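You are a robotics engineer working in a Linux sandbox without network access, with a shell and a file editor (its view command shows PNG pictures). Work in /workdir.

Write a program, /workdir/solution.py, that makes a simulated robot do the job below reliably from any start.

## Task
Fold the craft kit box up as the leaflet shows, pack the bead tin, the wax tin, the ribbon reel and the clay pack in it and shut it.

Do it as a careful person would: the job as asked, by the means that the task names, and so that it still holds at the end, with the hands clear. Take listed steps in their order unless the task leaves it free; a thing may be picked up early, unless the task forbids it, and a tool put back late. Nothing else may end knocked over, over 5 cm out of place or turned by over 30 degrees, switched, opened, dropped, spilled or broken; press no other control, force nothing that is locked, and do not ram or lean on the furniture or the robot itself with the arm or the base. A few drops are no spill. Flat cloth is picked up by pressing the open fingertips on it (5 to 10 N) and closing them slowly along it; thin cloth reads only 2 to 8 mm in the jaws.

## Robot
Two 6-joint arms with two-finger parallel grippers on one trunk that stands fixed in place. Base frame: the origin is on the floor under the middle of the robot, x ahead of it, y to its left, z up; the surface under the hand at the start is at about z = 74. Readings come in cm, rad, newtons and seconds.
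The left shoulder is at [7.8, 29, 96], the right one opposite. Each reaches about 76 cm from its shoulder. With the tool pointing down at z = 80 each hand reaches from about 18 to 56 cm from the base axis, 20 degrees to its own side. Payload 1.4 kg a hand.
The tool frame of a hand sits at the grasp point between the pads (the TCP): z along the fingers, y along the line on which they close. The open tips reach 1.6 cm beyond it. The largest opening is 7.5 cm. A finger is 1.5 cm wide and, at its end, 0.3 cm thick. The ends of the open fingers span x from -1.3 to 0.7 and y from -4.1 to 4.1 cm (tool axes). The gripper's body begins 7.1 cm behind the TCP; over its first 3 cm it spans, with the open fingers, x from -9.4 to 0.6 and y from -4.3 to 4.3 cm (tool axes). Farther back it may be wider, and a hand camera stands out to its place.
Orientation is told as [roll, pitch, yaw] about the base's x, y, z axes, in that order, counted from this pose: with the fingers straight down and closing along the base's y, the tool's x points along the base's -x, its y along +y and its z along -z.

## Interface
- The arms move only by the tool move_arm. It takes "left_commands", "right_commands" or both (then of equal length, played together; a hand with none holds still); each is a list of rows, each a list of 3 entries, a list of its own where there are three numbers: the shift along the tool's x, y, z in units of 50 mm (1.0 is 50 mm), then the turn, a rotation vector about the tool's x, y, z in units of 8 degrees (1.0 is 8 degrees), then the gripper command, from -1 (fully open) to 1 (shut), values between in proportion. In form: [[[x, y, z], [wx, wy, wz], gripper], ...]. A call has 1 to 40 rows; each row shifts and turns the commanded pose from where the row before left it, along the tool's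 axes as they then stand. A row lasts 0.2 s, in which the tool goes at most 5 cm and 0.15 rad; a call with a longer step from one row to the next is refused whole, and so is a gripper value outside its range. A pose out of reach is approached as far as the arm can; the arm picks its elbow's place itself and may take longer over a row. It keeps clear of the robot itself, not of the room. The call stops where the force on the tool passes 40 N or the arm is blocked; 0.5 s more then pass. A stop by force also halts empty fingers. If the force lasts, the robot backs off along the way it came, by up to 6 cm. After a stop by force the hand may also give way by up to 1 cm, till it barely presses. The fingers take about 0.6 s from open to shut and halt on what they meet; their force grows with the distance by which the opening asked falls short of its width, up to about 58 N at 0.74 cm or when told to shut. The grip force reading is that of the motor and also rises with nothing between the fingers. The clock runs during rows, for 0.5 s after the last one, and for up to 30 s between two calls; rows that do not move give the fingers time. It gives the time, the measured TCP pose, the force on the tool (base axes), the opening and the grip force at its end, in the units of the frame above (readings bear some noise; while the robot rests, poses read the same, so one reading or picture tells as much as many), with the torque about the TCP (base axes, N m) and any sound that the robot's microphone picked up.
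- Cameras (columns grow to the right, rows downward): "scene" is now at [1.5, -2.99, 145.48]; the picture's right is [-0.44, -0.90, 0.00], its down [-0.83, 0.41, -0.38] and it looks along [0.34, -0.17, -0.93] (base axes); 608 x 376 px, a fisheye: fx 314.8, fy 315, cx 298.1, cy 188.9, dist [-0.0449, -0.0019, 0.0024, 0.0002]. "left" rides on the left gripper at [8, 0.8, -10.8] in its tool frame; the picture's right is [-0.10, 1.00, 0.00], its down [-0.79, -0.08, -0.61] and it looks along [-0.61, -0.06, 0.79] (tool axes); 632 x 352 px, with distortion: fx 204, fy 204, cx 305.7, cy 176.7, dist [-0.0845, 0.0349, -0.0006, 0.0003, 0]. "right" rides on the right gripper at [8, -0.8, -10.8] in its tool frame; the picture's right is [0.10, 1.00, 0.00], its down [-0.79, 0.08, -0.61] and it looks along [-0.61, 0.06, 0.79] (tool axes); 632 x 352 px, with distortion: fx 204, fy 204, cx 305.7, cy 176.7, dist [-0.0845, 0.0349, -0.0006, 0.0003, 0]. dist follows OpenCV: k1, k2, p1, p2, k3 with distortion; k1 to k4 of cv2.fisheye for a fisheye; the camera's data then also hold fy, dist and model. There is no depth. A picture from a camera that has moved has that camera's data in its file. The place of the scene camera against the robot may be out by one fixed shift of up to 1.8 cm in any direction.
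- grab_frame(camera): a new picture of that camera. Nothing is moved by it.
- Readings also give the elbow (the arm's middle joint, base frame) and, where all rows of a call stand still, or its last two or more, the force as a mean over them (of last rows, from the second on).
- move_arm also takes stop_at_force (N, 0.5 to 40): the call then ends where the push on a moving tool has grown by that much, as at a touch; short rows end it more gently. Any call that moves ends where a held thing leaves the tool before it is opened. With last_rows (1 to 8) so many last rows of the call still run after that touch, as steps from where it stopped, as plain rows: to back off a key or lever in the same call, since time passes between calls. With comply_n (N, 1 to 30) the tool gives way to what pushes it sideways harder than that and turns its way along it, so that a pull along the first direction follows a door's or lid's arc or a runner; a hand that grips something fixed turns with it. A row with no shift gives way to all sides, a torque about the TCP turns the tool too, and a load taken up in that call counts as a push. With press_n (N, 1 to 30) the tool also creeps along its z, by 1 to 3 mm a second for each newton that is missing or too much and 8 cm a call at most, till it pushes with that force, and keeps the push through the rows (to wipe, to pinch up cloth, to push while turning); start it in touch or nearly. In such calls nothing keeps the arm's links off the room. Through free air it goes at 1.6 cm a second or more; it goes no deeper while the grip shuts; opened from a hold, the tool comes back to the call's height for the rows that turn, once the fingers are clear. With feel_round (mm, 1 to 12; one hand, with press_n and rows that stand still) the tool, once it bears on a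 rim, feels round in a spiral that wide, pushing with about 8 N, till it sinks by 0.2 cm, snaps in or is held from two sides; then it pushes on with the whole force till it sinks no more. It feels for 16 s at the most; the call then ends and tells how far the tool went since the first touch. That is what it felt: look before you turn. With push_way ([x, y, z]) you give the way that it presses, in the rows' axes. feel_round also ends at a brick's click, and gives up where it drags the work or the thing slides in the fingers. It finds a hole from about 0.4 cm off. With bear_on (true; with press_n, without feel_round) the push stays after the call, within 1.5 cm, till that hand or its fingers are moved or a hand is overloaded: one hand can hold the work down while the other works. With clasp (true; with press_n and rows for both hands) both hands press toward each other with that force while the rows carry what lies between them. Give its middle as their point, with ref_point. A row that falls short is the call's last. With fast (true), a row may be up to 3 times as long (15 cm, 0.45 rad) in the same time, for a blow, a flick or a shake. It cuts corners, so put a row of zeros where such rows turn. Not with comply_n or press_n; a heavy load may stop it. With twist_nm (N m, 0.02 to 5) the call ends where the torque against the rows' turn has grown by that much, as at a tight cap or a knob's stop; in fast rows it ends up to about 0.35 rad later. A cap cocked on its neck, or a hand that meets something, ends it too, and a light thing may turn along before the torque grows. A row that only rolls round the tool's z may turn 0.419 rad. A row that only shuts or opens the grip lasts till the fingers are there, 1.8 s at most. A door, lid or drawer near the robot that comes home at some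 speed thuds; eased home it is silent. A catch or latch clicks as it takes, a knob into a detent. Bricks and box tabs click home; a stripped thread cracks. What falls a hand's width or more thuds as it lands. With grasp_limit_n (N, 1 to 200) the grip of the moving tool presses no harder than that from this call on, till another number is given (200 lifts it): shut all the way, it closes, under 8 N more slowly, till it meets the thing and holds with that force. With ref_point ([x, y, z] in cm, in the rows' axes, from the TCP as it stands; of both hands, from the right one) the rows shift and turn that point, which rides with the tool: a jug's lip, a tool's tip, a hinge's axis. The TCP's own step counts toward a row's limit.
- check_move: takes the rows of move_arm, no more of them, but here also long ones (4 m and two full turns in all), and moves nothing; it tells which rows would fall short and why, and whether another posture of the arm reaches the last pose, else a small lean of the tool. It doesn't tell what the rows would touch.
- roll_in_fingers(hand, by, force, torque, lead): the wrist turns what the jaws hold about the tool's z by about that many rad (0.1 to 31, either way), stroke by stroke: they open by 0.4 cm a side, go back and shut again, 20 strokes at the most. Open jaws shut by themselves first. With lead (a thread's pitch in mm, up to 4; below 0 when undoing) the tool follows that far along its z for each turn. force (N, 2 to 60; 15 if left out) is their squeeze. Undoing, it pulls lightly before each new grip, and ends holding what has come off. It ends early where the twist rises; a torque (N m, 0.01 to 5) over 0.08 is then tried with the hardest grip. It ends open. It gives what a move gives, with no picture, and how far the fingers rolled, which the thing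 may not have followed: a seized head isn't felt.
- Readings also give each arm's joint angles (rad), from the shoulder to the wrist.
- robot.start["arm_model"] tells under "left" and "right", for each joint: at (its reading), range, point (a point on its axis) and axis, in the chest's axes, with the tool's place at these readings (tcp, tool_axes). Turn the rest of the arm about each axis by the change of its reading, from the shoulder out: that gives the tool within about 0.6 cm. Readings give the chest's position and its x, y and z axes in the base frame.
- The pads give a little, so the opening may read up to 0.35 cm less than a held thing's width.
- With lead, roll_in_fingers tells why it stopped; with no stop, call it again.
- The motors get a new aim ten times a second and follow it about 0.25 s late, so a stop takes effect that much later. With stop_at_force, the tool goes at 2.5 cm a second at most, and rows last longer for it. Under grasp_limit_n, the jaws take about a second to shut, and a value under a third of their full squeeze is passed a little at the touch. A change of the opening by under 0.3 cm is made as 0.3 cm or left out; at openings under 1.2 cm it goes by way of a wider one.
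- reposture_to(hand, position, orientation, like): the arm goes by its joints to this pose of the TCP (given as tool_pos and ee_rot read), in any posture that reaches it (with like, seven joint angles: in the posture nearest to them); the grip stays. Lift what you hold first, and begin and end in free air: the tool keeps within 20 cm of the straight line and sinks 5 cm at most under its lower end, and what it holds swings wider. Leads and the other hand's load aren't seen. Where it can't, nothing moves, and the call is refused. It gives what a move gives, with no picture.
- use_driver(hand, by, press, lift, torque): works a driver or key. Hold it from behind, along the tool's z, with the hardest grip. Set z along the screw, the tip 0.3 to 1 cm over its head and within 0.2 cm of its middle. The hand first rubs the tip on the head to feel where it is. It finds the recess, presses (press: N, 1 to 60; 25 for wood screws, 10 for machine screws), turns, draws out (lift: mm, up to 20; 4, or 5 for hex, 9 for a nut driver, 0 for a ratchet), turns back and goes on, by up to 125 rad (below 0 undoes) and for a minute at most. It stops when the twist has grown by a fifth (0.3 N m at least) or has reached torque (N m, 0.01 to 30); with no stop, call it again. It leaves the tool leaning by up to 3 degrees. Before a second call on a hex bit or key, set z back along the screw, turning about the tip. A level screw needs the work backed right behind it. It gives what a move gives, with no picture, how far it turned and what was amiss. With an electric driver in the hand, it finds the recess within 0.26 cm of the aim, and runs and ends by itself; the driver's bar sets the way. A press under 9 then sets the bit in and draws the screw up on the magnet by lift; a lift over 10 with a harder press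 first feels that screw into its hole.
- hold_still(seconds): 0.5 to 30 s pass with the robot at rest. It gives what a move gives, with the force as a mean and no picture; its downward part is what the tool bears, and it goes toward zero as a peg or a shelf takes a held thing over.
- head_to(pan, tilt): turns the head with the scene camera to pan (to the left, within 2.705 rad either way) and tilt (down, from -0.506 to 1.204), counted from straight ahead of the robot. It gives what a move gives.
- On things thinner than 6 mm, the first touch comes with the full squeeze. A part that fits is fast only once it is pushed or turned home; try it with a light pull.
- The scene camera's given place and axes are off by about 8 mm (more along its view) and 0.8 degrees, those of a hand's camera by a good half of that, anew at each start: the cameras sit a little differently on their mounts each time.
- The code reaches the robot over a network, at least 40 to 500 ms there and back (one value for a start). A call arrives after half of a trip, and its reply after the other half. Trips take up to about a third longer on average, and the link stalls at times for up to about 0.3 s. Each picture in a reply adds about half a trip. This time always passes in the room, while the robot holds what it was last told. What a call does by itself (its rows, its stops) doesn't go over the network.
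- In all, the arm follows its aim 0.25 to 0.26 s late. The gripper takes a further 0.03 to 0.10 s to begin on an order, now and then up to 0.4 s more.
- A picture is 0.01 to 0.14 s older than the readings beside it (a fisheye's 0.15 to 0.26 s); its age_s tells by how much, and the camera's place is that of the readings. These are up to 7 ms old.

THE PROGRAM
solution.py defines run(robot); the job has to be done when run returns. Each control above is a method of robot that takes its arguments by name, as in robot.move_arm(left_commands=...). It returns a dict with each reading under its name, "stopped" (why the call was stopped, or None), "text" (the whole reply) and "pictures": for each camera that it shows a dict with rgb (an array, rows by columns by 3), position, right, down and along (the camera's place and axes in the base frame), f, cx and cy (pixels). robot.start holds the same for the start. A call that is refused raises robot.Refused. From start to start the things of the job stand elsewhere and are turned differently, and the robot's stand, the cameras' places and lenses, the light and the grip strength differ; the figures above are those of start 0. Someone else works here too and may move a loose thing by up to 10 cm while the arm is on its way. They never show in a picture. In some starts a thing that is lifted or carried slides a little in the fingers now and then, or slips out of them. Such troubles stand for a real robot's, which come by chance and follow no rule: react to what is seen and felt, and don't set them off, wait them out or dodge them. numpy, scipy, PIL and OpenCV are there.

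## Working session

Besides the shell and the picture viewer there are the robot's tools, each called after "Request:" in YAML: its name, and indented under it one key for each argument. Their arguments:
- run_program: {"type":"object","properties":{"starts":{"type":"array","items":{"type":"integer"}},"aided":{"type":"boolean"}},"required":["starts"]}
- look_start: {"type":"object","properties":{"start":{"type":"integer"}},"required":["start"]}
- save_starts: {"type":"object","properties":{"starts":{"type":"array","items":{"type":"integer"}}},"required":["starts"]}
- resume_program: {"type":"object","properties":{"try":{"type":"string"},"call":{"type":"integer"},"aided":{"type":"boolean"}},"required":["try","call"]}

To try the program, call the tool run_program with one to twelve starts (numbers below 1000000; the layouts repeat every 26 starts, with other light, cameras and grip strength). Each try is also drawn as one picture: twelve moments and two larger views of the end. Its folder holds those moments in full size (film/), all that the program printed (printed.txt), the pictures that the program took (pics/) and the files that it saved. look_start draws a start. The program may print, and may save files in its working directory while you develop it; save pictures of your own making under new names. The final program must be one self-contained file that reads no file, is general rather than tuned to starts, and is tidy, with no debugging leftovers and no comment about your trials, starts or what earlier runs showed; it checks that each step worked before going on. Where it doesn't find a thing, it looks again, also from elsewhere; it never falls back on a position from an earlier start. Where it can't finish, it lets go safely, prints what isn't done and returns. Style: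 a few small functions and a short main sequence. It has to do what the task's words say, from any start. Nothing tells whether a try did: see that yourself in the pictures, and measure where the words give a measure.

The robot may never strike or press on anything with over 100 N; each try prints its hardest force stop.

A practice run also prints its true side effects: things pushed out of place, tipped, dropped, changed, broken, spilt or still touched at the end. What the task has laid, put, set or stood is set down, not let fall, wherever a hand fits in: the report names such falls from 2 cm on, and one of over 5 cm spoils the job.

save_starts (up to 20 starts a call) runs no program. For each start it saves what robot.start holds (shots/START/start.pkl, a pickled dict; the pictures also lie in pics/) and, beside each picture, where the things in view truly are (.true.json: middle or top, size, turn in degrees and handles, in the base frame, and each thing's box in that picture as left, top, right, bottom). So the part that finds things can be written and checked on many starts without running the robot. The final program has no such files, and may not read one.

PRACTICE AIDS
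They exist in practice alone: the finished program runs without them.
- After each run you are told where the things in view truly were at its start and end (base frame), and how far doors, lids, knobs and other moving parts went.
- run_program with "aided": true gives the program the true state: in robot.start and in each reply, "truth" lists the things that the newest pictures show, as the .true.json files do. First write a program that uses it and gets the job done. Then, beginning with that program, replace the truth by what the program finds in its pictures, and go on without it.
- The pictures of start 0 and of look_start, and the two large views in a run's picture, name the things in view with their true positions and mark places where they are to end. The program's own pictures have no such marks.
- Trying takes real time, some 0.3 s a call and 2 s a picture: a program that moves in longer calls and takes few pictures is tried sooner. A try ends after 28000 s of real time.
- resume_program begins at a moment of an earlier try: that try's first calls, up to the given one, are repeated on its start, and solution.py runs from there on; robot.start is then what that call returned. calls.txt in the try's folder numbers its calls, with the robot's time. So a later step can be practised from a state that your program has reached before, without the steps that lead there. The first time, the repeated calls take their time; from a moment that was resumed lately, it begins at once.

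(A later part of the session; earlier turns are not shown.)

```bash
cd /workdir; for s in 5 7 8 12; do echo "#### $s"; grep -v "look .* True .*{}$" runs/058_start$s/log.txt | grep -v "look .*{'[lr][fb]e': '[0-9]*/[0-9]*'}$" | cut -c1-170 ; cat runs/058_start$s/printed.txt | tail -5; done
```

```text
#### 5
room [ 48.4 -18.4  66.9] [55.6 58.8 -5.3] [39.9 15.9 y9] 
 catch c21 t39 #2 [39.8 16.3 y9] LS13
 catch c32 t67 #4 [39.8 16.0 y8] LS28
 catch c43 t94 #6 [39.7 16.1 y7] LS66
   STOP 48 stopped in row 1 (left hand): the held thing left the tool; the commanded pose is now the measured one
   HALTED c48 stopped in row 1 (le
 overfold c62 t134 #10 [39.8 14.7 y9] LS79
 overfold c71 t154 #12 [39.8 14.4 y9] LS81 lfe-3 lbe-3
 catch c82 t184 #14 [39.9 14.4 y9] RS12
   look 16 ls True -0.1,-0.1,-0.1,0.0 {'RS': '3/28'}
 catch c93 t213 #16 [40.1 14.8 y8] RS28
   look 17 l True -0.2,0.1,-0.2,0.0 {'RS': '6/28'}
 catch c104 t241 #18 [40.2 14.7 y8] RS65
 overfold c113 t260 #20 [40.6 16.3 y5] RS70
 overfold c122 t280 #22 [40.6 16.7 y5] RS76 rfe-3 rbe-3
 overfold c131 t300 #24 [40.7 16.9 y5] RS80 rfe-8 rbe-8
== sides c131 t300 real 431
   slide l0 40,17,5 46,12,-25 46,12,-26
   plans r0:(-1,82) l16:(90,30,0,(15,15)) l4:(0,40)
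 lfe sweep c149 t342 #29 [47.1 12.6 y-28] LS70 lfe69 RS84
 lfe press c155 t358 #31 [47.1 12.6 y-28] LS81 lfe85
   plans l2:(1,82) r15:(150,15,120,(30,15)) r4:(180,0)
   look 35 rs True -0.5,-0.2,-0.2,0.0 {'RS': '79/71'}
 rfe sweep c170 t393 #35 [47.1 12.6 y-28] LS85 RS72 rfe85
   look 36 r True -0.5,-0.3,0.1,0.0 {'RS': '79/71'}
 rfe press c176 t408 #37 [47.1 12.6 y-28] RS80 rfe88
   slide l0 47,12,-28 34,21,-38 34,21,-39
   plans l0:(1,82) r9:(0,15,120,(15,15)) r4:(0,-10)
 rbe sweep c198 t456 #43 [34.3 21.0 y-39] RS72 rbe78
 rbe press c204 t471 #45 [34.3 21.0 y-39] RS76 rbe86
   slide l2 34,21,-39 31,3,21 31,4,21
   plans r0:(-1,82) l7:(330,15,240,(30,15)) l4:(0,-20)
 lbe sweep c227 t522 #51 [31.3 4.2 y20] LS72 lbe80 RS84
 lbe press c233 t536 #53 [31.3 4.2 y20] LS78 lbe89
== ears c237 t541 real 857
   slide l2 31,4,20 43,9,40 43,9,40
   plans l1:(1,87) r6:(1,-3,30,30)
   look 60 lrs True -0.4,-0.4,-0.4,0.0 {'T': '84/73'}
 lock c287 t636 #60 [44.0 8.9 y41] F90 T73 I105 LS88 lfe90 RS88 rfe90
== front c287 t636 real 999
   look 61 l True -0.4,-0.4,-0.3,0.0 {'T': '83/73'}
   look 62 ls True -0.4,-0.4,0.2,0.0 {'T': '83/73'}
   slide l0 44,9,41 49,3,61 49,3,61
   plans l28:(1,87)
 tip c302 t675 #64 [49.3 4.4 y60] B30 LS90
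== back c302 t675 real 1049
   slide l2 49,4,61 58,12,151 58,12,152
 catch c320 t723 #68 [58.6 13.0 y151] B24 LS88 lw25
 catch c331 t753 #70 [58.4 12.7 y151] lw79
 overfold c340 t779 #72 [58.4 12.6 y151] lw93
   look 74 ls True -0.3,-0.4,0.1,0.0 {'rw': '17/24'}
 catch c351 t809 #74 [58.4 11.7 y152] rw25
 catch c362 t839 #76 [58.5 11.9 y152] rw78
 overfold c371 t863 #78 [58.5 11.9 y152] rw96
== wings c371 t863 real 1343
   slide l2 58,12,152 55,9,122 55,9,123
 catch c389 t909 #82 [55.1 9.7 y122] tk20
 catch c400 t940 #84 [55.0 9.7 y121] tk36 lbe88
 catch c411 t968 #86 [54.7 10.1 y121] tk62
== tuck c411 t968 real 1478
== down c411 t968 real 1478
   slide l0 54,10,121 43,9,111 44,9,110
   sighted 423 right clay pack 3 True 44.4,-12.6,70.0 true 44.9,-11.9,75.3 y68
 pick c425 clay pack r7 (38, 3.8) True w3.8
 lay c431 clay pack (3.5, 3.4) True
   sighted 433 right bead tin 3 False 49.8,-24.8,0.0 true 50.1,-24.4,75.3 y68
 pick c433 bead tin r0 (10, 4.8) False w7.5
   sighted 437 right bead tin 3 False 49.8,-24.8,0.0 true 50.1,-24.4,75.3 y68
 pick c437 bead tin r0 (10, 4.8) False w7.5
   sighted 441 right bead tin 3 True 48.8,-25.0,0.0 true 50.1,-24.4,75.3 y68
 pick c443 bead tin r0 (10, 4.8) True w4.6
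 lay c449 bead tin (-2.6, 3.4) True
   sighted 451 right wax tin 3 True 53.2,-16.4,0.0 true 53.8,-15.6,75.3 y68
 pick c453 wax tin r5 (30, 4.2) True w4.1
 lay c459 wax tin (3.5, -3.4) True
   sighted 462 left ribbon reel 3 True 41.0,-21.0,0.0 true 41.2,-20.8,75.3 y68
 pick c464 ribbon reel l7 (38, 5) True w4.9
 lay c470 ribbon reel (-2.6, -3.4) True
   items -1.9,3.5,1.2 3.6,-3.2,1.2 -1.7,-2.2,1.2 3.8,4.1,1.2
== pack c472 t1111 real 1618
   plans r2:(-1,-10) l0:(-60,0,0,12)
 shut c490 t1161 #105 [44.2 7.2 y110] T78 I101 B87 L94 tk86 LS90 RS90 rbe89 rw94
== shut c490 t1161 real 1692
last [44.2 7.2 y110] 
end real 1693
#### 7
room [ 49.8 -17.8  29.2] [55. 56.  0.] [35.3 19.2 y-8] 
 catch c21 t44 #2 [35.3 19.3 y-8] LS22
 catch c32 t74 #4 [35.3 19.0 y-8] LS36
 catch c43 t104 #6 [35.3 19.6 y-8] LS70
 overfold c52 t126 #8 [35.2 19.3 y-8] LS77 lfe-4 lbe-4
 overfold c61 t149 #10 [35.1 19.1 y-8] LS84 lfe-8 lbe-8
 catch c72 t181 #12 [35.4 19.7 y-8] RS22
 catch c83 t212 #14 [35.7 20.7 y-8] RS36
 catch c94 t240 #16 [35.8 20.6 y-8] RS70
 overfold c103 t262 #18 [35.8 20.7 y-8] RS78 rfe-4 rbe-4
 overfold c112 t283 #20 [35.9 20.9 y-9] RS82
== sides c112 t283 real 392
   slide l0 36,22,-9 46,18,-19 46,17,-19
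   plans r2:(-1,82) l18:(120,15,300,(15,15)) l9:(0,20)
 lfe sweep c130 t333 #25 [45.4 17.1 y-18] LS72 lfe70 RS86
 lfe press c136 t352 #27 [45.4 17.1 y-18] LS78 lfe83
   slide l2 46,17,-18 55,12,-8 55,12,-8
   plans l2:(1,82) r7:(150,15,60,(30,15)) r4:(0,40)
   look 33 rs True 0.4,0.2,-0.1,0.0 {'RS': '79/70'}
 rfe sweep c158 t408 #33 [55.0 11.7 y-7] LS85 RS71 rfe79
 rfe press c164 t428 #35 [55.0 11.7 y-7] RS81 rfe86
   slide r3 56,12,-7 37,3,43 37,3,42
   plans r0:(-1,82) l7:(330,15,240,(30,15)) l3:(0,-30)
   look 41 ls True 0.4,0.2,-0.0,0.0 {'LS': '82/73'}
 lbe sweep c186 t481 #41 [36.5 3.2 y42] LS73 lbe81 RS85
   look 42 l True 0.3,0.1,-0.1,0.0 {'LS': '82/73'}
 lbe press c192 t498 #43 [36.5 3.2 y42] LS79 lbe92
   slide l0 37,3,42 31,18,-28 31,18,-28
   plans l0:(1,82) r7:(30,15,120,(30,15)) r4:(0,-10)
 rbe sweep c214 t552 #49 [30.6 17.1 y-27] LS84 RS74 rbe81
 rbe press c220 t569 #51 [30.6 17.1 y-28] RS78 rbe91
== ears c224 t574 real 891
   slide l0 31,17,-28 46,9,32 46,9,32
   plans l1:(1,87) r4:(1,-3,20,30)
   HALTED c273 a hand has strayed
   look 58 s True 0.5,0.1,-0.5,0.0 {'T': '41/50', 'I': '23/1'}
   look 59 l True 0.5,-0.0,-0.5,0.0 {'T': '41/50', 'I': '23/1'}
   look 60 ls True 0.4,0.2,-0.9,0.0 {'T': '39/50', 'I': '22/1'}
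   slide l0 50,11,39 37,3,49 38,3,49
   plans l1:(1,87) r4:(1,-3,20,30)
   look 61 r True 0.4,0.1,-1.1,0.0 {'T': '41/50', 'I': '17/1'}
   look 62 l True 0.2,0.3,-0.3,0.0 {'T': '41/50', 'I': '18/1'}
   look 63 r True 0.3,0.3,-1.0,0.0 {'T': '40/50', 'I': '18/1'}
   look 64 lrs True 2.1,0.8,-1.0,-10.0 {'T': '58/20', 'I': '38/93', 'B': '0/-6', 'LS': '90/84'}
 lock c332 t805 #64 [38.5 1.8 y51 t10] F63 T20 I93 B-6 lfe86 RS85
   STOP 333 stopped in row 18 (right hand): the held thing left the tool; the commanded pose is now the measured one
   HALTED c333 stopped in row 18 (r
   look 65 s False 1.7,22.8,87.0,0.0 {'F': '60/43', 'T': '58/35', 'LS': '90/84'}
   look 66 s False -16.4,8.3,13.9,0.0 {'F': '60/43', 'T': '58/35', 'LS': '90/84'}
   HALTED c342 the box is not seen
   look 67 s False -16.4,8.3,13.9,0.0 {'F': '60/43', 'T': '58/35', 'LS': '90/84'}
   look 68 s False -16.3,8.3,13.9,0.0 {'F': '60/43', 'T': '58/35', 'LS': '90/84'}
   HALTED c343 the box is not seen
FAILED the front wall is not locked
last [38.9 -20.2 y-37] F44 T36 I44 B-1 lfe83 RS81 rfe81
end real 1331
#### 8
room [ 53.  -19.5  52.9] [60.6 57.6 -5.3] [45.1 17.8 y-37] 
 catch c21 t40 #2 [44.8 17.3 y-37] LS15
 catch c32 t69 #4 [44.5 16.7 y-36] LS29
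 catch c43 t99 #6 [44.6 16.8 y-36] LS66
 overfold c52 t119 #8 [44.4 16.5 y-36] LS75 lfe-2 lbe-2
 overfold c61 t139 #10 [44.3 16.3 y-35] LS81 lfe-9 lbe-9
   STOP 66 stopped in row 22 (left hand): the held thing left the tool; the commanded pose is now the measured one
   HALTED c66 stopped in row 22 (l
   STOP 67 stopped (left hand): the held thing left the tool; the commanded pose is now the measured one
 catch c82 t196 #14 [44.2 16.4 y-34] RS35
 catch c93 t224 #16 [43.9 16.0 y-34] RS70
 overfold c102 t244 #18 [44.0 16.2 y-34] RS76 rfe-3 rbe-3
 overfold c111 t265 #20 [44.0 16.3 y-34] RS82 rfe-5 rbe-5
== sides c111 t265 real 386
   plans r0:(-1,82) l12:(90,30,0,(15,15)) l4:(0,40)
 lfe sweep c122 t298 #23 [44.3 16.6 y-35] LS71 lfe7 RS85
   plans r0:(-1,82) l14:(30,30,0,(30,15)) l4:(0,40)
 lfe sweep c137 t336 #27 [45.5 17.2 y-39] LS64 lfe44 lbe-7
 lfe press c143 t351 #29 [45.5 17.2 y-38] LS79 RS84
   slide l0 45,17,-39 40,21,-39 40,20,-38
   plans r0:(-1,82) l6:(150,15,0,(30,15)) l4:(0,40)
 lfe sweep c166 t407 #35 [41.1 21.3 y-39] LS74 lfe64
 lfe press c172 t427 #37 [41.4 21.2 y-40] LS80 lfe82
   slide l0 41,21,-40 31,12,-10 31,12,-10
   plans l0:(1,82) r9:(330,15,120,(15,15)) r12:(0,0)
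 rbe sweep c194 t476 #43 [31.6 12.5 y-8] LS84 RS74 rbe74
 rbe press c200 t491 #45 [31.6 12.5 y-8] RS79 rbe89
   slide l0 32,12,-9 31,12,21 31,12,22
   plans r0:(-1,82) l8:(330,15,300,(30,30)) l4:(0,-20)
   look 51 ls True -0.2,0.1,0.3,0.0 {'LS': '78/71', 'lbe': '70/81'}
 lbe sweep c223 t544 #51 [31.2 12.6 y21] LS71 lbe82 RS85
   look 52 l True -0.3,-0.0,-0.4,0.0 {'LS': '78/71', 'lbe': '70/81'}
 lbe press c229 t558 #53 [31.2 12.7 y21] LS79 lbe90
   slide l2 31,13,21 37,6,61 37,6,61
   plans l2:(1,82) r8:(270,15,300,(30,30)) r4:(0,40)
 rfe sweep c251 t614 #59 [36.7 6.7 y62] LS86 RS71 rfe73
 rfe press c257 t630 #61 [36.7 6.7 y62] RS81 rfe89
== ears c261 t635 real 1005
   plans l2:(1,87) r9:(-1,0,20,30)
 lock c305 t718 #66 [37.3 7.4 y62] F90 T78 I101 LS89 lfe90 RS89
== front c305 t718 real 1162
   slide l0 37,7,62 37,0,92 37,0,93
   plans l23:(1,87)
 tip c320 t758 #70 [37.4 0.8 y93] B31
== back c320 t758 real 1231
   STOP 326 stopped in row 6 (left hand): the arm was blocked; the commanded pose is now the measured one
   HALTED c326 stopped in row 6 (le
   STOP 337 stopped in row 6 (left hand): the arm was blocked (hand on something outside); the commanded pose is now the measured on
   HALTED c337 stopped in row 6 (le
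 catch c353 t855 #76 [36.7 1.0 y91] B25 lw88
 overfold c362 t880 #78 [36.7 0.9 y91] lw96
   STOP 367 stopped in row 22 (left hand): the held thing left the tool; the commanded pose is now the measured one
   HALTED c367 stopped in row 22 (l
   STOP 368 stopped (left hand): the held thing left the tool; the commanded pose is now the measured one
   look 80 s True -0.2,-0.1,0.0,0.0 {'rw': '18/27'}
 catch c383 t946 #82 [37.4 0.8 y92] rw81
 overfold c392 t971 #84 [37.5 0.8 y92] rw97
== wings c392 t971 real 1517
   STOP 399 stopped in row 2 (left hand): the held thing left the tool; the commanded pose is now the measured one
   HALTED c399 stopped in row 2 (le
   look 86 s True -0.1,-0.1,0.0,0.0 {'tk': '20/27'}
   look 87 l True -0.3,-0.2,0.2,0.0 {'tk': '21/27'}
 catch c415 t1036 #88 [37.4 1.6 y92] tk61
== tuck c415 t1036 real 1596
== down c415 t1036 real 1596
   slide l0 37,2,92 37,3,102 37,3,102
   sighted 427 right clay pack 3 True 47.4,-21.1,140.0 true 47.5,-20.5,75.3 y142
 pick c429 clay pack r0 (10, 3.8) True w3.8
 lay c435 clay pack (-2.6, 3.4) True
   sighted 437 right ribbon reel 3 True 54.6,-27.3,0.0 true 55.1,-26.3,75.3 y142
 pick c439 ribbon reel r0 (10, 5) True w4.9
 lay c445 ribbon reel (3.5, 3.4) True
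   sighted 447 right wax tin 3 True 53.2,-13.5,0.0 true 53.4,-12.9,75.3 y142
 pick c449 wax tin r2 (10, 4.2) True w4.1
 lay c455 wax tin (-2.6, -3.4) True
   sighted 457 right bead tin 3 True 60.8,-19.3,0.0 true 61.0,-18.7,75.3 y142
 pick c460 bead tin r5 (30, 4.8) False w3.0
   sighted 464 right bead tin 3 True 54.4,-14.5,0.0 true 55.1,-14.0,75.3 y142
 pick c466 bead tin r2 (20, 4.8) True w4.7
 lay c472 bead tin (3.5, -3.4) True
   items 3.8,-3.4,1.2 -2.7,-3.5,1.2 3.0,2.9,1.2 -2.4,3.4,1.2
== pack c474 t1191 real 1749
   plans r0:(-1,0) l0:(-90,0,0,12)
   TEXT 486 heard: click, click
   HALTED c488 a hand has strayed
   look 105 s True -0.2,-0.0,-0.7,0.0 {'T': '76/85'}
   plans r0:(-1,0) l0:(-90,0,0,12)
   look 106 r True -0.2,0.0,-0.5,0.0 {'T': '76/85', 'I': '103/93'}
   look 107 l True -0.2,0.0,-0.3,0.0 {'T': '76/85', 'I': '103/93'}
   look 108 rls True -0.2,0.2,0.0,0.0 {'T': '76/85', 'I': '103/93'}
   look 109 s True -0.2,-0.2,-1.4,0.0 {'L': '45/52', 'tk': '61/12'}
 shut c514 t1289 #109 [36.3 6.8 y102] T86 I93 B52 L52 tk13 lbe88 lw94 rw94
   plans r0:(-1,0) l0:(-60,0,0,12)
   look 110 r True -0.1,-0.0,-0.8,0.0 {'T': '76/85', 'I': '103/93', 'L': '46/52', 'tk': '68/12'}
   look 111 l True -0.0,-0.1,-0.6,0.0 {'T': '76/85', 'I': '103/93', 'L': '44/52', 'tk': '69/12'}
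   look 112 rls True -0.2,0.1,0.8,0.0 {'T': '75/85', 'I': '103/93', 'B': '83/68', 'tk': '67/12', 'lbe': '87/108'}
   STOP 525 stopped in row 25 (left hand): the force on the tool passed its limit at 43 N (the readings are from after the stop); th
   HALTED c525 stopped in row 25 (l
   look 113 s True -0.1,-0.1,-2.0,0.0 {'T': '76/85', 'L': '43/52', 'tk': '58/19'}
   plans r0:(-1,0) l0:(-90,0,15,12)
   look 114 r True -0.1,-0.1,-1.2,0.0 {'T': '75/85', 'I': '103/93', 'L': '44/52', 'tk': '57/19'}
   look 115 l True -0.2,-0.2,-0.0,0.0 {'T': '75/85', 'I': '104/93', 'L': '44/52', 'tk': '55/19'}
   look 116 rls True -0.1,0.1,-0.1,0.0 {'T': '75/85', 'I': '104/93', 'tk': '57/19', 'lw': '96/90', 'rw': '96/90'}
   STOP 546 stopped in row 5 (left hand): the force on the tool passed its limit at 41 N (the readings are from after the stop); the
   HALTED c546 stopped in row 5 (le
   look 117 s True -0.1,-0.1,-2.0,0.0 {'T': '75/87', 'L': '47/54', 'tk': '58/10', 'lw': '96/90', 'rw': '96/90'}
   plans r0:(-1,0) l0:(-90,0,15,12)
   look 118 r True -0.0,-0.1,-2.0,0.0 {'T': '75/87', 'I': '104/91', 'L': '48/54', 'tk': '61/10', 'lw': '96/90', 'rw': '96/90'}
   look 119 l True 0.0,-0.1,-1.2,0.0 {'T': '76/87', 'I': '103/91', 'L': '47/54', 'tk': '61/10', 'lw': '96/90', 'rw': '96/90'}
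   look 120 rls True -0.1,0.7,0.7,0.0 {'T': '76/87', 'I': '103/91', 'B': '84/66', 'tk': '66/10', 'lbe': '87/103', 'lw': '96/87', 'rw': '96/87'}
   HALTED c566 a hand has strayed
FAILED the lid is not shut
last [40.5 -4.1 y110] T88 I91 B48 tk23 lbe90 lw86 rw83
end real 2065
#### 12
room [ 35.  -20.7  52.3] [ 53.5  48.4 -15.9] [42.0 11.6 y9] 
   plans l23:(-4,1,0)
   look 2 ls True -1.2,-0.7,-0.1,0.0 {'RS': '21/13'}
 catch c21 t36 #2 [42.1 11.8 y8] RS14
   plans l21:(-4,1,0)
   look 3 l True -1.3,-0.6,-0.2,0.0 {'RS': '21/13'}
 catch c32 t62 #4 [42.2 12.1 y8] RS27
   plans l18:(-4,1,-10)
 catch c43 t87 #6 [42.3 12.1 y7] RS64
   slide r0 41,12,7 46,9,-13 45,11,-12
 overfold c61 t125 #10 [46.3 10.4 y-12] RS49
 catch c72 t148 #12 [46.4 10.4 y-11] RS76
 overfold c81 t167 #14 [46.5 10.6 y-12] RS81 rfe-6 rbe-6
   slide r0 45,10,-11 43,9,-41 43,9,-42
   look 18 ls True -1.0,-0.0,-0.1,0.0 {'LS': '20/14'}
 catch c101 t216 #18 [44.2 9.1 y-42] LS14
 catch c112 t243 #20 [43.9 8.5 y-42] LS28
 catch c123 t267 #22 [43.9 8.4 y-42] LS66
 overfold c132 t285 #24 [43.4 7.8 y-41] LS73
 overfold c141 t303 #26 [43.2 7.5 y-41] LS77 lfe-2 lbe-2
 overfold c150 t321 #28 [42.9 7.1 y-41] LS80 lfe-4 lbe-4
== sides c150 t321 real 475
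   plans l0:(1,82) r13:(0,15,120,(15,15)) r4:(0,-10)
 rbe sweep c160 t342 #31 [42.8 7.0 y-40] LS85 RS73 rbe78
 rbe press c166 t355 #33 [42.8 7.0 y-40] RS76 rbe88
   slide l0 42,7,-40 49,9,20 49,8,19
   plans l0:(1,82) r11:(330,15,0,(30,30)) r4:(0,40)
 rfe sweep c188 t398 #39 [50.1 8.6 y19] RS71 rfe69
 rfe press c194 t412 #41 [50.1 8.6 y19] RS80 rfe84
   plans r4:(-1,67) l15:(270,15,300,(30,30)) l17:(0,0)
   look 45 ls True -1.0,-0.2,0.4,0.0 {'LS': '82/65', 'lfe': '78/70'}
 lfe sweep c209 t445 #45 [50.2 8.5 y19] LS65 lfe70 RS69
   look 46 l True -1.2,-0.1,0.4,0.0 {'LS': '82/65', 'lfe': '78/70'}
 lfe press c215 t461 #47 [50.6 8.6 y18] LS63
   plans r2:(-1,82) l16:(0,0)
 lfe press c230 t487 #51 [51.1 8.6 y16] RS85
   plans r2:(-1,82) l16:(0,0)
 lfe press c245 t513 #55 [51.4 8.5 y14] 
   slide r26 50,8,14 31,3,24 32,4,23
   plans r3:(-1,67) l36:(0,15,0,(30,30)) l4:(0,-20)
 lbe sweep c267 t566 #61 [32.7 3.9 y23] LS71 lbe80 RS69
 lbe press c273 t579 #63 [32.7 3.9 y23] LS77 lbe88
== ears c277 t583 real 973
   slide r0 32,4,23 46,6,-27 46,7,-27
   plans r2:(-1,87) l30:(1,0,-20,30)
 lock c328 t671 #70 [47.5 6.6 y-28] F90 T77 I102 LS89 lfe90 RS89 rfe90
== front c328 t671 real 1124
   slide r0 47,6,-28 49,0,-58 49,0,-58
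   plans r42:(-1,87)
   look 74 rs True -0.7,-0.0,-0.1,0.0 {'I': '90/101'}
 tip c343 t705 #74 [49.6 0.0 y-59] B30 RS91
== back c343 t705 real 1184
   look 75 r True -0.8,-0.1,0.4,0.0 {'I': '88/101'}
   look 76 rs True -1.1,0.1,-0.6,0.0 {'I': '89/101'}
   slide r2 49,-0,-59 31,21,-29 31,21,-32
   look 78 ls True -1.1,-0.1,0.3,0.0 {'rw': '5/24'}
 catch c362 t751 #78 [32.4 21.3 y-29] B24 RS88 rw25
   look 79 l True -1.1,-0.2,0.2,0.0 {'rw': '6/24'}
 catch c373 t780 #80 [32.2 21.0 y-29] rw69
 overfold c382 t803 #82 [32.1 21.1 y-29] rw93
   look 83 l True -1.2,0.1,-0.4,0.0 {'I': '90/101'}
   look 84 ls True -1.0,0.1,0.2,0.0 {'I': '90/101'}
   slide l2 31,21,-29 31,21,-39 31,21,-39
   STOP 392 stopped in row 11 (left hand): the force on the tool passed its limit at 40 N (the readings are from after the stop); th
   HALTED c392 stopped in row 11 (l
   look 86 s True -1.0,-0.1,-0.5,0.0 {'I': '90/101'}
   plans l18:(0,-1,10)
   STOP 403 stopped in row 7 (left hand): the arm was blocked; the commanded pose is now the measured one
   HALTED c403 stopped in row 7 (le
   STOP 404 stopped (left hand): the held thing left the tool; the commanded pose is now the measured one
   look 88 s True -1.0,-0.1,-0.4,0.0 {'I': '91/101'}
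   plans l17:(0,-1,10)
 catch c419 t897 #90 [32.4 21.3 y-44] lw49
 catch c430 t923 #92 [32.5 21.5 y-44] lw92
== wings c430 t923 real 1501
   look 93 l True -1.1,-0.1,-1.1,0.0 {'I': '90/101'}
   look 94 ls True -1.0,-0.0,-1.2,0.0 {'I': '91/101'}
   slide l18 32,21,-45 31,18,-55 31,18,-55
   look 95 r True -1.0,0.2,-0.2,0.0 {'I': '91/101'}
   look 96 rs True -1.0,-0.1,-0.1,0.0 {'I': '91/101'}
 catch c449 t967 #96 [32.3 17.7 y-54] tk27
   look 97 r True -1.1,-0.2,-0.4,0.0 {'I': '92/101'}
   look 98 rs True -1.0,-0.0,0.6,0.0 {'I': '92/101'}
 catch c460 t996 #98 [32.5 17.5 y-55] tk57
== tuck c460 t996 real 1590
== down c460 t996 real 1590
   sighted 462 scene bead tin 10 False 35.0,-20.7,52.3 true 23.5,-25.9,75.3 y164
   sighted 463 right bead tin 10 False 35.0,-20.7,52.3 true 23.5,-25.9,75.3 y164
   sighted 464 left bead tin 10 False 35.0,-20.7,52.3 true 23.5,-25.9,75.3 y164
   look 103 l True -1.1,-0.1,0.5,0.0 {'I': '92/101', 'lfe': '74/89'}
   look 104 ls True -1.1,-0.1,0.3,0.0 {'I': '92/101', 'lfe': '74/89'}
   slide l0 31,17,-54 34,12,-44 34,12,-44
   sighted 475 right clay pack 3 True 34.0,-19.5,170.0 true 35.3,-19.3,75.3 y165
 pick c477 clay pack r0 (10, 3.8) True w3.8
   look 106 r True -1.1,-0.1,0.3,0.0 {'I': '92/101', 'lfe': '74/89'}
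 lay c483 clay pack (3.5, -3.4) True
   sighted 485 right wax tin 3 True 31.6,-28.9,0.0 true 32.8,-28.5,75.3 y165
 pick c487 wax tin r0 (10, 4.2) True w4.1
   look 108 r True -1.1,0.1,-0.1,0.0 {'I': '92/101', 'lfe': '74/89'}
 lay c493 wax tin (-2.6, -3.4) True
   sighted 496 left ribbon reel 3 True 25.2,-17.1,0.0 true 26.1,-16.7,75.3 y165
 pick c498 ribbon reel l14 (38, 5) True w4.9
   STOP 500 stopped in row 11 (left hand): the held thing left the tool; the commanded pose is now the measured one
 lay c501 ribbon reel (-2.6, 3.4) False
   sighted 505 left ribbon reel 3 False 34.0,-2.5,0.0 true 34.9,-2.7,74.9 y3
 pick c505 ribbon reel l2 (0, 5) False w7.5
   sighted 509 left ribbon reel 3 True 34.2,-3.1,0.0 true 34.9,-2.7,74.9 y3
 pick c511 ribbon reel l1 (10, 5) True w5.0
   look 114 l True -1.1,0.1,0.3,0.0 {'I': '92/101'}
 lay c517 ribbon reel (-2.6, 3.4) True
   look 115 l True -1.0,-0.1,-0.2,0.0 {'I': '92/101'}
   look 116 ls True -1.0,-0.1,0.4,0.0 {'I': '92/101'}
   slide l0 34,12,-44 34,9,-44 35,9,-43
   plans r24:(3.5,3.4)
   sighted 527 right bead tin 3 True 21.8,-26.3,0.0 true 23.5,-26.0,75.3 y164
 pick c529 bead tin r48 (-25, 4.8) True w4.6
   TEXT 531 right hand out of reach, approached as far as the arm can: row 35 (row 35: joint 4 at its end (1 is at the shoulder); short by 1.1 cm and 0.07 rad)
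   look 118 r True -1.0,-0.1,0.6,0.0 {'I': '92/101'}
 lay c538 bead tin (3.5, 3.4) True
   items 2.8,1.9,1.2 -3.2,-3.7,1.2 -3.2,3.0,1.2 4.6,-3.9,1.2
== pack c540 t1190 real 1779
   look 119 r True -1.0,-0.2,0.6,0.0 {'I': '92/101'}
   look 120 rs True -0.8,-0.1,0.3,0.0 {'I': '92/101'}
   slide r0 35,9,-42 43,3,-72 42,3,-71
   plans l4:(1,20) r4:(90,12,0,24)
   look 121 l True -0.8,-0.2,-0.0,0.0 {'I': '92/101'}
   look 122 r True -0.9,-0.2,0.0,0.0 {'I': '92/101', 'lfe': '74/89'}
   look 123 lrs True -0.9,-0.1,-0.5,0.0 {'I': '93/101', 'lfe': '74/89'}
   look 124 s True -0.8,-0.1,-0.3,0.0 {'I': '93/100'}
 shut c566 t1263 #124 [43.5 4.2 y-70] B87 L88 tk90 lbe94
== shut c566 t1263 real 1866
last [43.5 4.2 y-70] 
end real 1867
```

View /workdir/runs/058_start0/film.png

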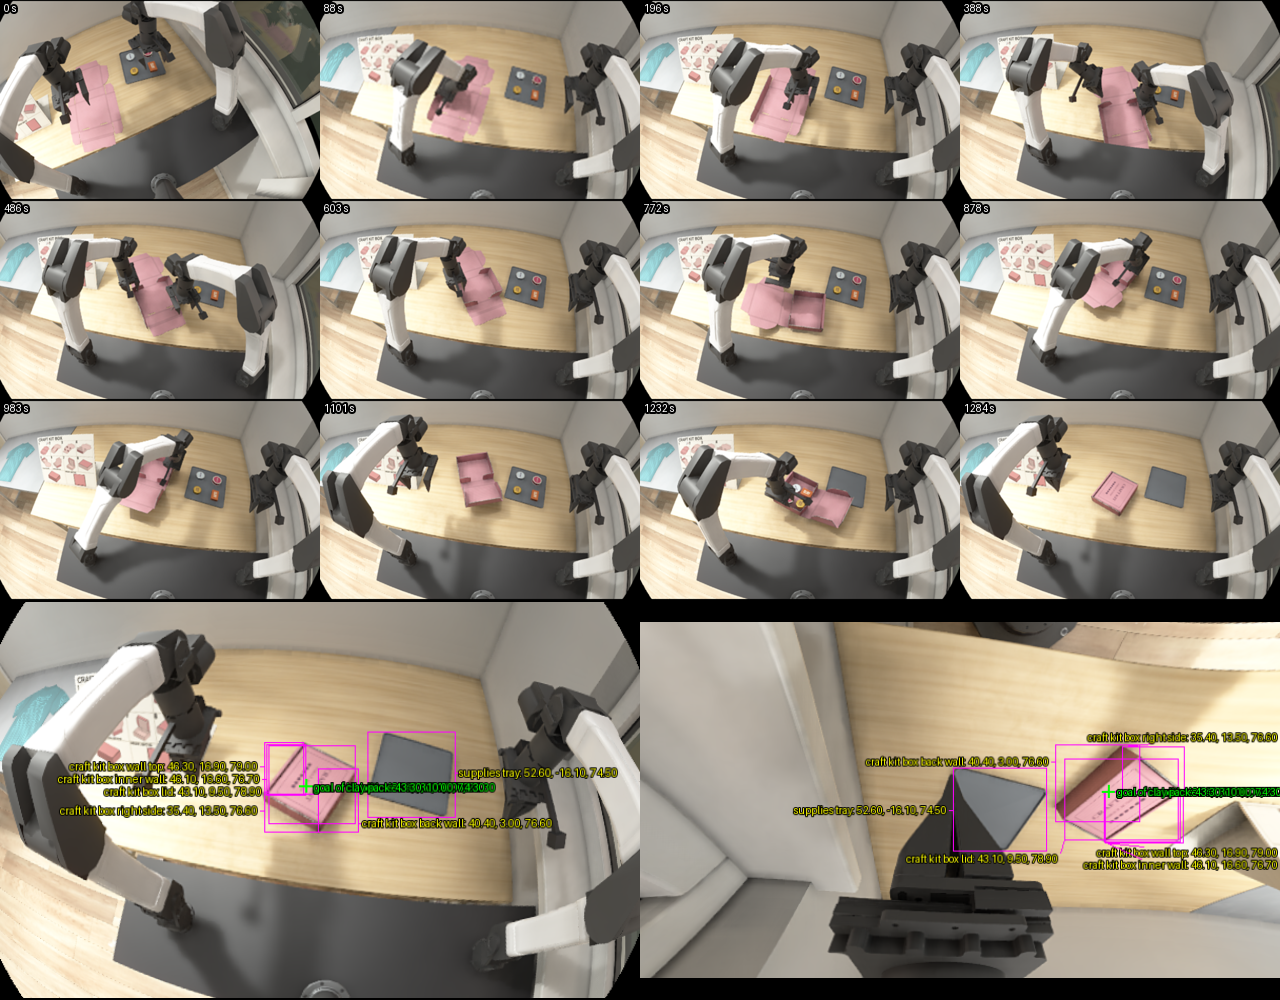

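```bash
cd /workdir; echo "s0"; awk '$1>=276 && $1<=299' runs/058_start0/moves.txt | cut -c1-200; awk '$1>=511 && $1<=529' runs/058_start0/moves.txt | cut -c1-200;  echo s3; awk '$1>=278 && $1<=300' runs/058_start3/moves.txt | cut -c1-200; grep -n -i "click" runs/05[0-7]_*/log.txt | head; grep -il click runs/03*/printed.txt runs/03*/log.txt 2>/dev/null
```

```text
s0
276 r rows 1 t650.6 at 41.9,3.6,82.8 miss 0.1,0.1,0.0 lead 0.9,-0.1,-0.5 1 deg want 2,1,-2 F -3,-1,0 w0.0/0.0 g42 [48.4 10.5 y32] T6 I5
277 r rows 2 t651.8 at 42.4,3.6,81.3 miss -0.5,-0.5,-0.9 lead 1.1,0.2,-0.2 1 deg want 3,1,-3 F -2,-2,1 w0.0/0.0 g42 [48.4 10.5 y32] F90 T4 I4 rfe90
278 r rows 1 t652.7 at 42.4,3.6,81.3 miss -0.5,-0.5,-0.8 lead 1.6,0.7,0.6 3 deg want 3,2,-2 F -2,-2,0 w0.0/0.0 g42 [48.4 10.5 y32] 
279 r rows 1 t653.7 at 42.5,3.7,81.4 miss -0.5,-0.5,-0.8 lead 2.0,1.1,1.3 5 deg want 3,2,-1 F -2,-2,-1 w0.0/0.0 g42 [48.4 10.5 y32] 
280 r rows 1 t654.7 at 42.5,3.7,81.4 miss -0.4,-0.5,-0.7 lead 2.4,1.6,2.0 6 deg want 3,2,-0 F -3,-2,-0 w0.0/0.0 g42 [48.4 10.5 y32] 
281 r rows 2 t655.9 at 43.6,4.4,81.5 miss -0.1,-0.3,0.3 lead 0.3,0.0,-1.5 1 deg want 2,1,-2 F -3,-2,5 w3.0/3.0 g0 [48.5 10.5 y33] T24 I12 lfe96 rfe94
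282 r rows 2 t657.0 at 44.3,4.9,80.7 miss 0.1,0.0,0.8 lead -1.2,-1.2,-3.3 5 deg want 1,1,-3 F -3,-3,8 w4.8/4.8 g0 [48.5 10.5 y33] T47 lfe100 rfe98
283 r rows 1 t658.0 at 44.5,5.1,80.3 miss 0.2,0.2,0.3 lead -1.6,-1.5,-3.3 6 deg want 2,2,-5 F -1,-2,6 w4.8/4.8 g0 [48.5 10.5 y33] T58 RS82 rfe101
284 r rows 2 t659.2 at 44.8,5.2,79.5 miss 0.4,0.2,0.8 lead -2.0,-1.6,-3.6 8 deg want 1,1,-5 F -2,-3,6 w4.8/4.8 g1 [48.5 10.5 y33] T73 RS86
285 r rows 1 t660.2 at 44.7,5.2,79.1 miss 0.4,0.2,0.4 lead -2.5,-1.8,-3.8 9 deg want 1,1,-6 F -1,-1,6 w4.8/4.8 g1 [48.5 10.5 y33] T83 lfe95 RS89
286 r rows 1 t661.1 at 44.7,5.2,79.1 miss 0.3,0.2,0.4 lead -2.8,-2.1,-4.0 9 deg want 1,1,-7 F -1,-2,8 w4.8/4.8 g1 [48.5 10.5 y33] 
287 r rows 1 t662.1 at 44.7,5.2,79.0 miss 0.3,0.2,0.3 lead -3.1,-2.3,-4.2 10 deg want 0,1,-7 F -1,-1,7 w4.8/4.8 g2 [48.5 10.5 y33] T85
288 r rows 3 t664.0 at 44.4,5.1,78.2 miss 0.4,0.3,0.9 lead -4.1,-3.0,-4.8 13 deg want -2,-0,-6 F 0,-0,8 w4.1/4.2 g2 [48.5 10.5 y33] T90 I26 lfe93 rfe92
289 r rows 1 t665.0 at 44.3,5.0,77.9 miss 0.2,0.2,0.5 lead -4.4,-3.3,-5.0 13 deg want -1,0,-8 F 1,-0,9 w4.1/4.2 g2 [48.5 10.5 y33] I33
290 r rows 1 t665.9 at 44.0,5.0,77.3 miss 0.0,0.2,-0.0 lead -4.5,-3.5,-4.8 14 deg want -1,0,-9 F 1,1,8 w4.1/4.2 g2 [48.5 10.5 y33] T93 I46 lfe91
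291 r rows 2 t667.1 at 43.4,4.7,76.1 miss 0.1,0.3,-0.4 lead -4.4,-3.3,-3.4 14 deg want -3,-1,-6 F 2,1,5 w3.4/3.4 g2 [48.3 10.4 y32] I66 rfe90
292 r rows 3 t668.5 at 42.9,4.3,76.1 miss 1.2,0.9,0.9 lead -1.0,-0.7,-0.4 2 deg want 0,0,0 F 2,3,2 w2.2/2.2 g3 [48.2 10.3 y32] I64
293 r rows 3 t670.4 at 42.6,4.2,76.1 miss 1.1,0.8,0.3 lead -1.3,-0.9,0.2 3 deg want 0,0,0 F 1,2,-0 w1.9/0.0 g52 [48.2 10.3 y32] T88 I74 lfe90
294 r rows 3 t672.2 at 41.9,3.9,76.2 miss 0.5,0.6,0.4 lead -0.4,-0.5,0.2 1 deg want 0,0,0 F 5,6,0 w1.5/0.0 g58 [47.9 9.8 y30] T76 I94
295 r rows 8 t674.8 at 41.6,3.4,76.0 miss 0.4,0.2,0.2 lead -0.9,-1.0,-2.1 4 deg want 0,0,-4 F -3,-3,3 w0.9/0.0 g45 [47.7 9.6 y29] I106
296 r rows 9 t677.6 at 42.3,1.5,81.1 miss -0.2,-0.1,-0.3 lead 0.5,0.2,1.7 2 deg want 0,0,0 F 1,-0,-1 w3.0/3.0 g0 [47.7 9.6 y29] I103
297 l rows 10 t680.6 at 43.6,18.1,82.0 miss 0.2,0.2,-0.4 lead 0.2,-0.4,1.5 1 deg want 0,0,0 F 1,-0,-1 w3.0/3.0 g0 [47.7 9.6 y29] 
512 l rows 22 t1237.8 at 46.9,19.4,85.0 miss -0.1,-0.0,0.0 lead -0.0,0.1,-0.4 1 deg want 0,0,0 F -3,0,-0 w0.0/0.0 g44 [43.5 9.6 y-112] 
514 l rows 10 t1241.2 at 45.1,17.0,76.7 miss -0.6,-0.0,-0.9 lead 0.6,-0.4,1.4 2 deg want 0,0,0 F 2,0,-1 w0.0/0.0 g44 [43.5 9.6 y-112] 
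515 r rows 13 t1244.6 at 31.8,-16.7,89.7 miss -0.2,0.1,-0.2 lead -0.2,0.2,-0.7 2 deg want 0,0,0 F 0,-1,0 w1.0/0.0 g0 [43.5 9.6 y-112] 
517 r rows 40 t1253.9 at 41.0,3.7,89.9 miss -0.7,-4.3,7.1 lead 1.2,4.9,-8.3 4 deg want 1,1,-3 F -3,-3,-0 w0.0/0.0 g36 [43.5 9.7 y-112] L12
518 r rows 13 t1257.3 at 42.0,8.3,82.7 miss 0.3,0.4,-0.1 lead 0.2,0.3,-1.2 1 deg want 1,1,-3 F -2,-2,1 w0.0/0.0 g36 [43.4 9.8 y-113] B90 L61 rbe90
522 l rows 11 t1261.8 at 46.5,20.5,83.9 miss -0.6,-0.2,-0.5 lead 0.1,0.2,1.2 1 deg want 0,0,0 F 1,0,-0 w0.0/0.0 g44 [43.4 9.8 y-113] 
523 l rows 23 t1267.2 at 44.4,14.8,78.3 miss -0.5,-0.6,-1.1 lead -1.0,-1.3,0.6 4 deg want -2,-4,0 F 1,3,0 w0.0/0.0 g44 [43.2 9.3 y-112] B87 L88 tk108
523 r rows 23 t1267.2 at 41.7,8.4,79.3 miss -0.6,-0.5,-0.7 lead -1.5,-3.1,-7.2 11 deg want 1,2,-16 F -0,-4,14 w0.0/0.0 g36 [43.2 9.3 y-112] 
524 l rows 9 t1269.8 at 47.3,20.4,84.6 miss 0.1,-0.2,0.3 lead -0.2,0.7,-0.7 1 deg want 0,0,0 F -2,-1,-0 w0.0/0.0 g44 [43.4 10.1 y-113] I98 L95 tk85
525 r rows 6 t1271.8 at 42.0,9.3,78.2 miss -1.1,-1.5,-0.9 lead -2.0,-3.5,-7.8 12 deg want 0,0,-16 F -1,-4,17 w0.0/0.0 g36 [43.4 10.1 y-113] B90 L92 tk88
526 r rows 15 t1275.6 at 42.2,10.5,88.6 miss -0.9,-0.3,-1.4 lead -0.1,-0.4,-1.1 2 deg want 0,0,0 F -1,-2,-1 w0.0/0.0 g36 [43.4 10.1 y-113] B87 tk86
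527 l rows 12 t1278.8 at 28.6,28.0,98.1 miss -0.4,-0.0,0.1 lead -0.4,0.3,0.0 1 deg want 0,0,0 F 1,-0,0 w0.0/0.0 g44 [43.4 10.1 y-113] 
528 r rows 18 t1283.2 at 29.0,-28.0,98.1 miss 0.0,-0.0,0.1 lead -0.1,-0.3,-0.0 1 deg want 0,0,0 F 1,-0,-0 w0.0/0.0 g37 [43.4 10.1 y-113] 
s3
278 r rows 3 t620.3 at 37.2,-0.4,76.1 miss 0.3,0.2,0.9 lead 0.1,-0.2,-1.2 1 deg want 0,0,0 F -1,-1,6 w2.1/2.2 g5 [33.8 4.7 y119] I64 lfe90
279 r rows 3 t621.6 at 37.3,-0.5,76.2 miss 0.2,0.3,0.4 lead 0.3,-0.2,0.5 2 deg want 0,0,0 F 0,0,-1 w1.9/0.0 g44 [33.8 4.7 y119] T90 I72
280 r rows 3 t623.5 at 37.4,-0.7,76.2 miss 0.3,0.1,0.4 lead -0.1,-0.2,0.1 2 deg want 0,0,0 F 1,4,1 w1.4/0.0 g50 [33.8 4.7 y119] T76 I94
281 r rows 8 t626.3 at 37.3,-0.8,76.1 miss 0.0,0.2,0.3 lead -1.2,-1.0,-1.9 5 deg want 0,0,-4 F -1,-4,6 w0.9/0.0 g49 [33.8 4.6 y119] F90 I105
282 r rows 9 t629.2 at 35.0,-1.9,81.3 miss -0.3,-0.2,-0.2 lead -0.3,-0.2,0.4 1 deg want 0,0,0 F 1,0,-1 w3.0/3.0 g0 [33.8 4.6 y119] I102
283 l rows 10 t632.1 at 38.2,15.5,81.6 miss 0.1,0.2,-0.0 lead -0.7,0.0,0.2 1 deg want 0,0,0 F 1,-1,-0 w3.0/3.0 g0 [33.8 4.6 y119] 
287 r rows 11 t638.2 at 28.8,-28.0,98.4 miss -0.2,0.0,0.4 lead 0.1,-0.0,0.4 1 deg want 0,0,0 F 0,-0,-2 w3.0/3.0 g0 [33.8 4.6 y119] 
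288 l rows 4 t639.7 at 39.8,13.4,81.7 miss -0.0,0.4,-0.3 lead -0.2,-0.8,0.0 2 deg want 0,0,0 F -2,1,1 w4.0/4.0 g0 [33.8 4.6 y119] 
290 l rows 10 t643.5 at 40.0,11.7,75.9 miss -0.6,0.4,-0.6 lead 0.1,0.1,-0.5 0 deg want 0,0,0 F -1,-0,5 w0.2/0.0 g50 [33.3 4.4 y119 t4] B-2
291 l rows 13 t646.8 at 49.1,5.2,76.3 miss 0.3,0.3,-0.1 lead -0.5,-0.6,-0.4 2 deg want 0,0,0 F -2,1,-0 w0.2/0.0 g50 [40.3 2.2 y90 t3] RS88
292 l rows 8 t649.3 at 49.3,8.2,81.0 miss -0.1,0.4,-0.6 lead 0.5,-0.4,2.0 2 deg want 0,0,0 F -0,0,-0 w3.0/3.0 g0 [39.9 2.4 y89] B1
295 l rows 10 t653.2 at 30.5,-0.8,82.0 miss -0.6,0.0,-0.4 lead 0.5,0.1,0.1 2 deg want 0,0,0 F -2,2,-0 w4.0/4.0 g0 [39.9 2.4 y89] 
297 l rows 10 t656.9 at 31.6,0.3,76.5 miss 0.2,0.1,0.1 lead 0.4,-0.3,-0.7 0 deg want 0,0,0 F -1,1,3 w0.2/0.0 g50 [40.3 2.0 y89] T80 I99
298 l rows 37 t665.0 at 31.2,4.5,82.4 miss -0.2,0.3,-0.3 lead -0.5,0.4,-0.7 4 deg want 0,0,-3 F -0,0,3 w0.2/0.0 g50 [40.0 2.8 y91 t39] LS92 rbe84
299 l rows 8 t667.5 at 31.5,7.1,88.1 miss 0.1,0.2,-0.1 lead 0.2,-0.4,1.2 1 deg want 0,0,0 F -0,-0,-1 w3.0/3.0 g0 [40.0 2.8 y91] B30 rbe82
runs/032_start0/log.txt
```

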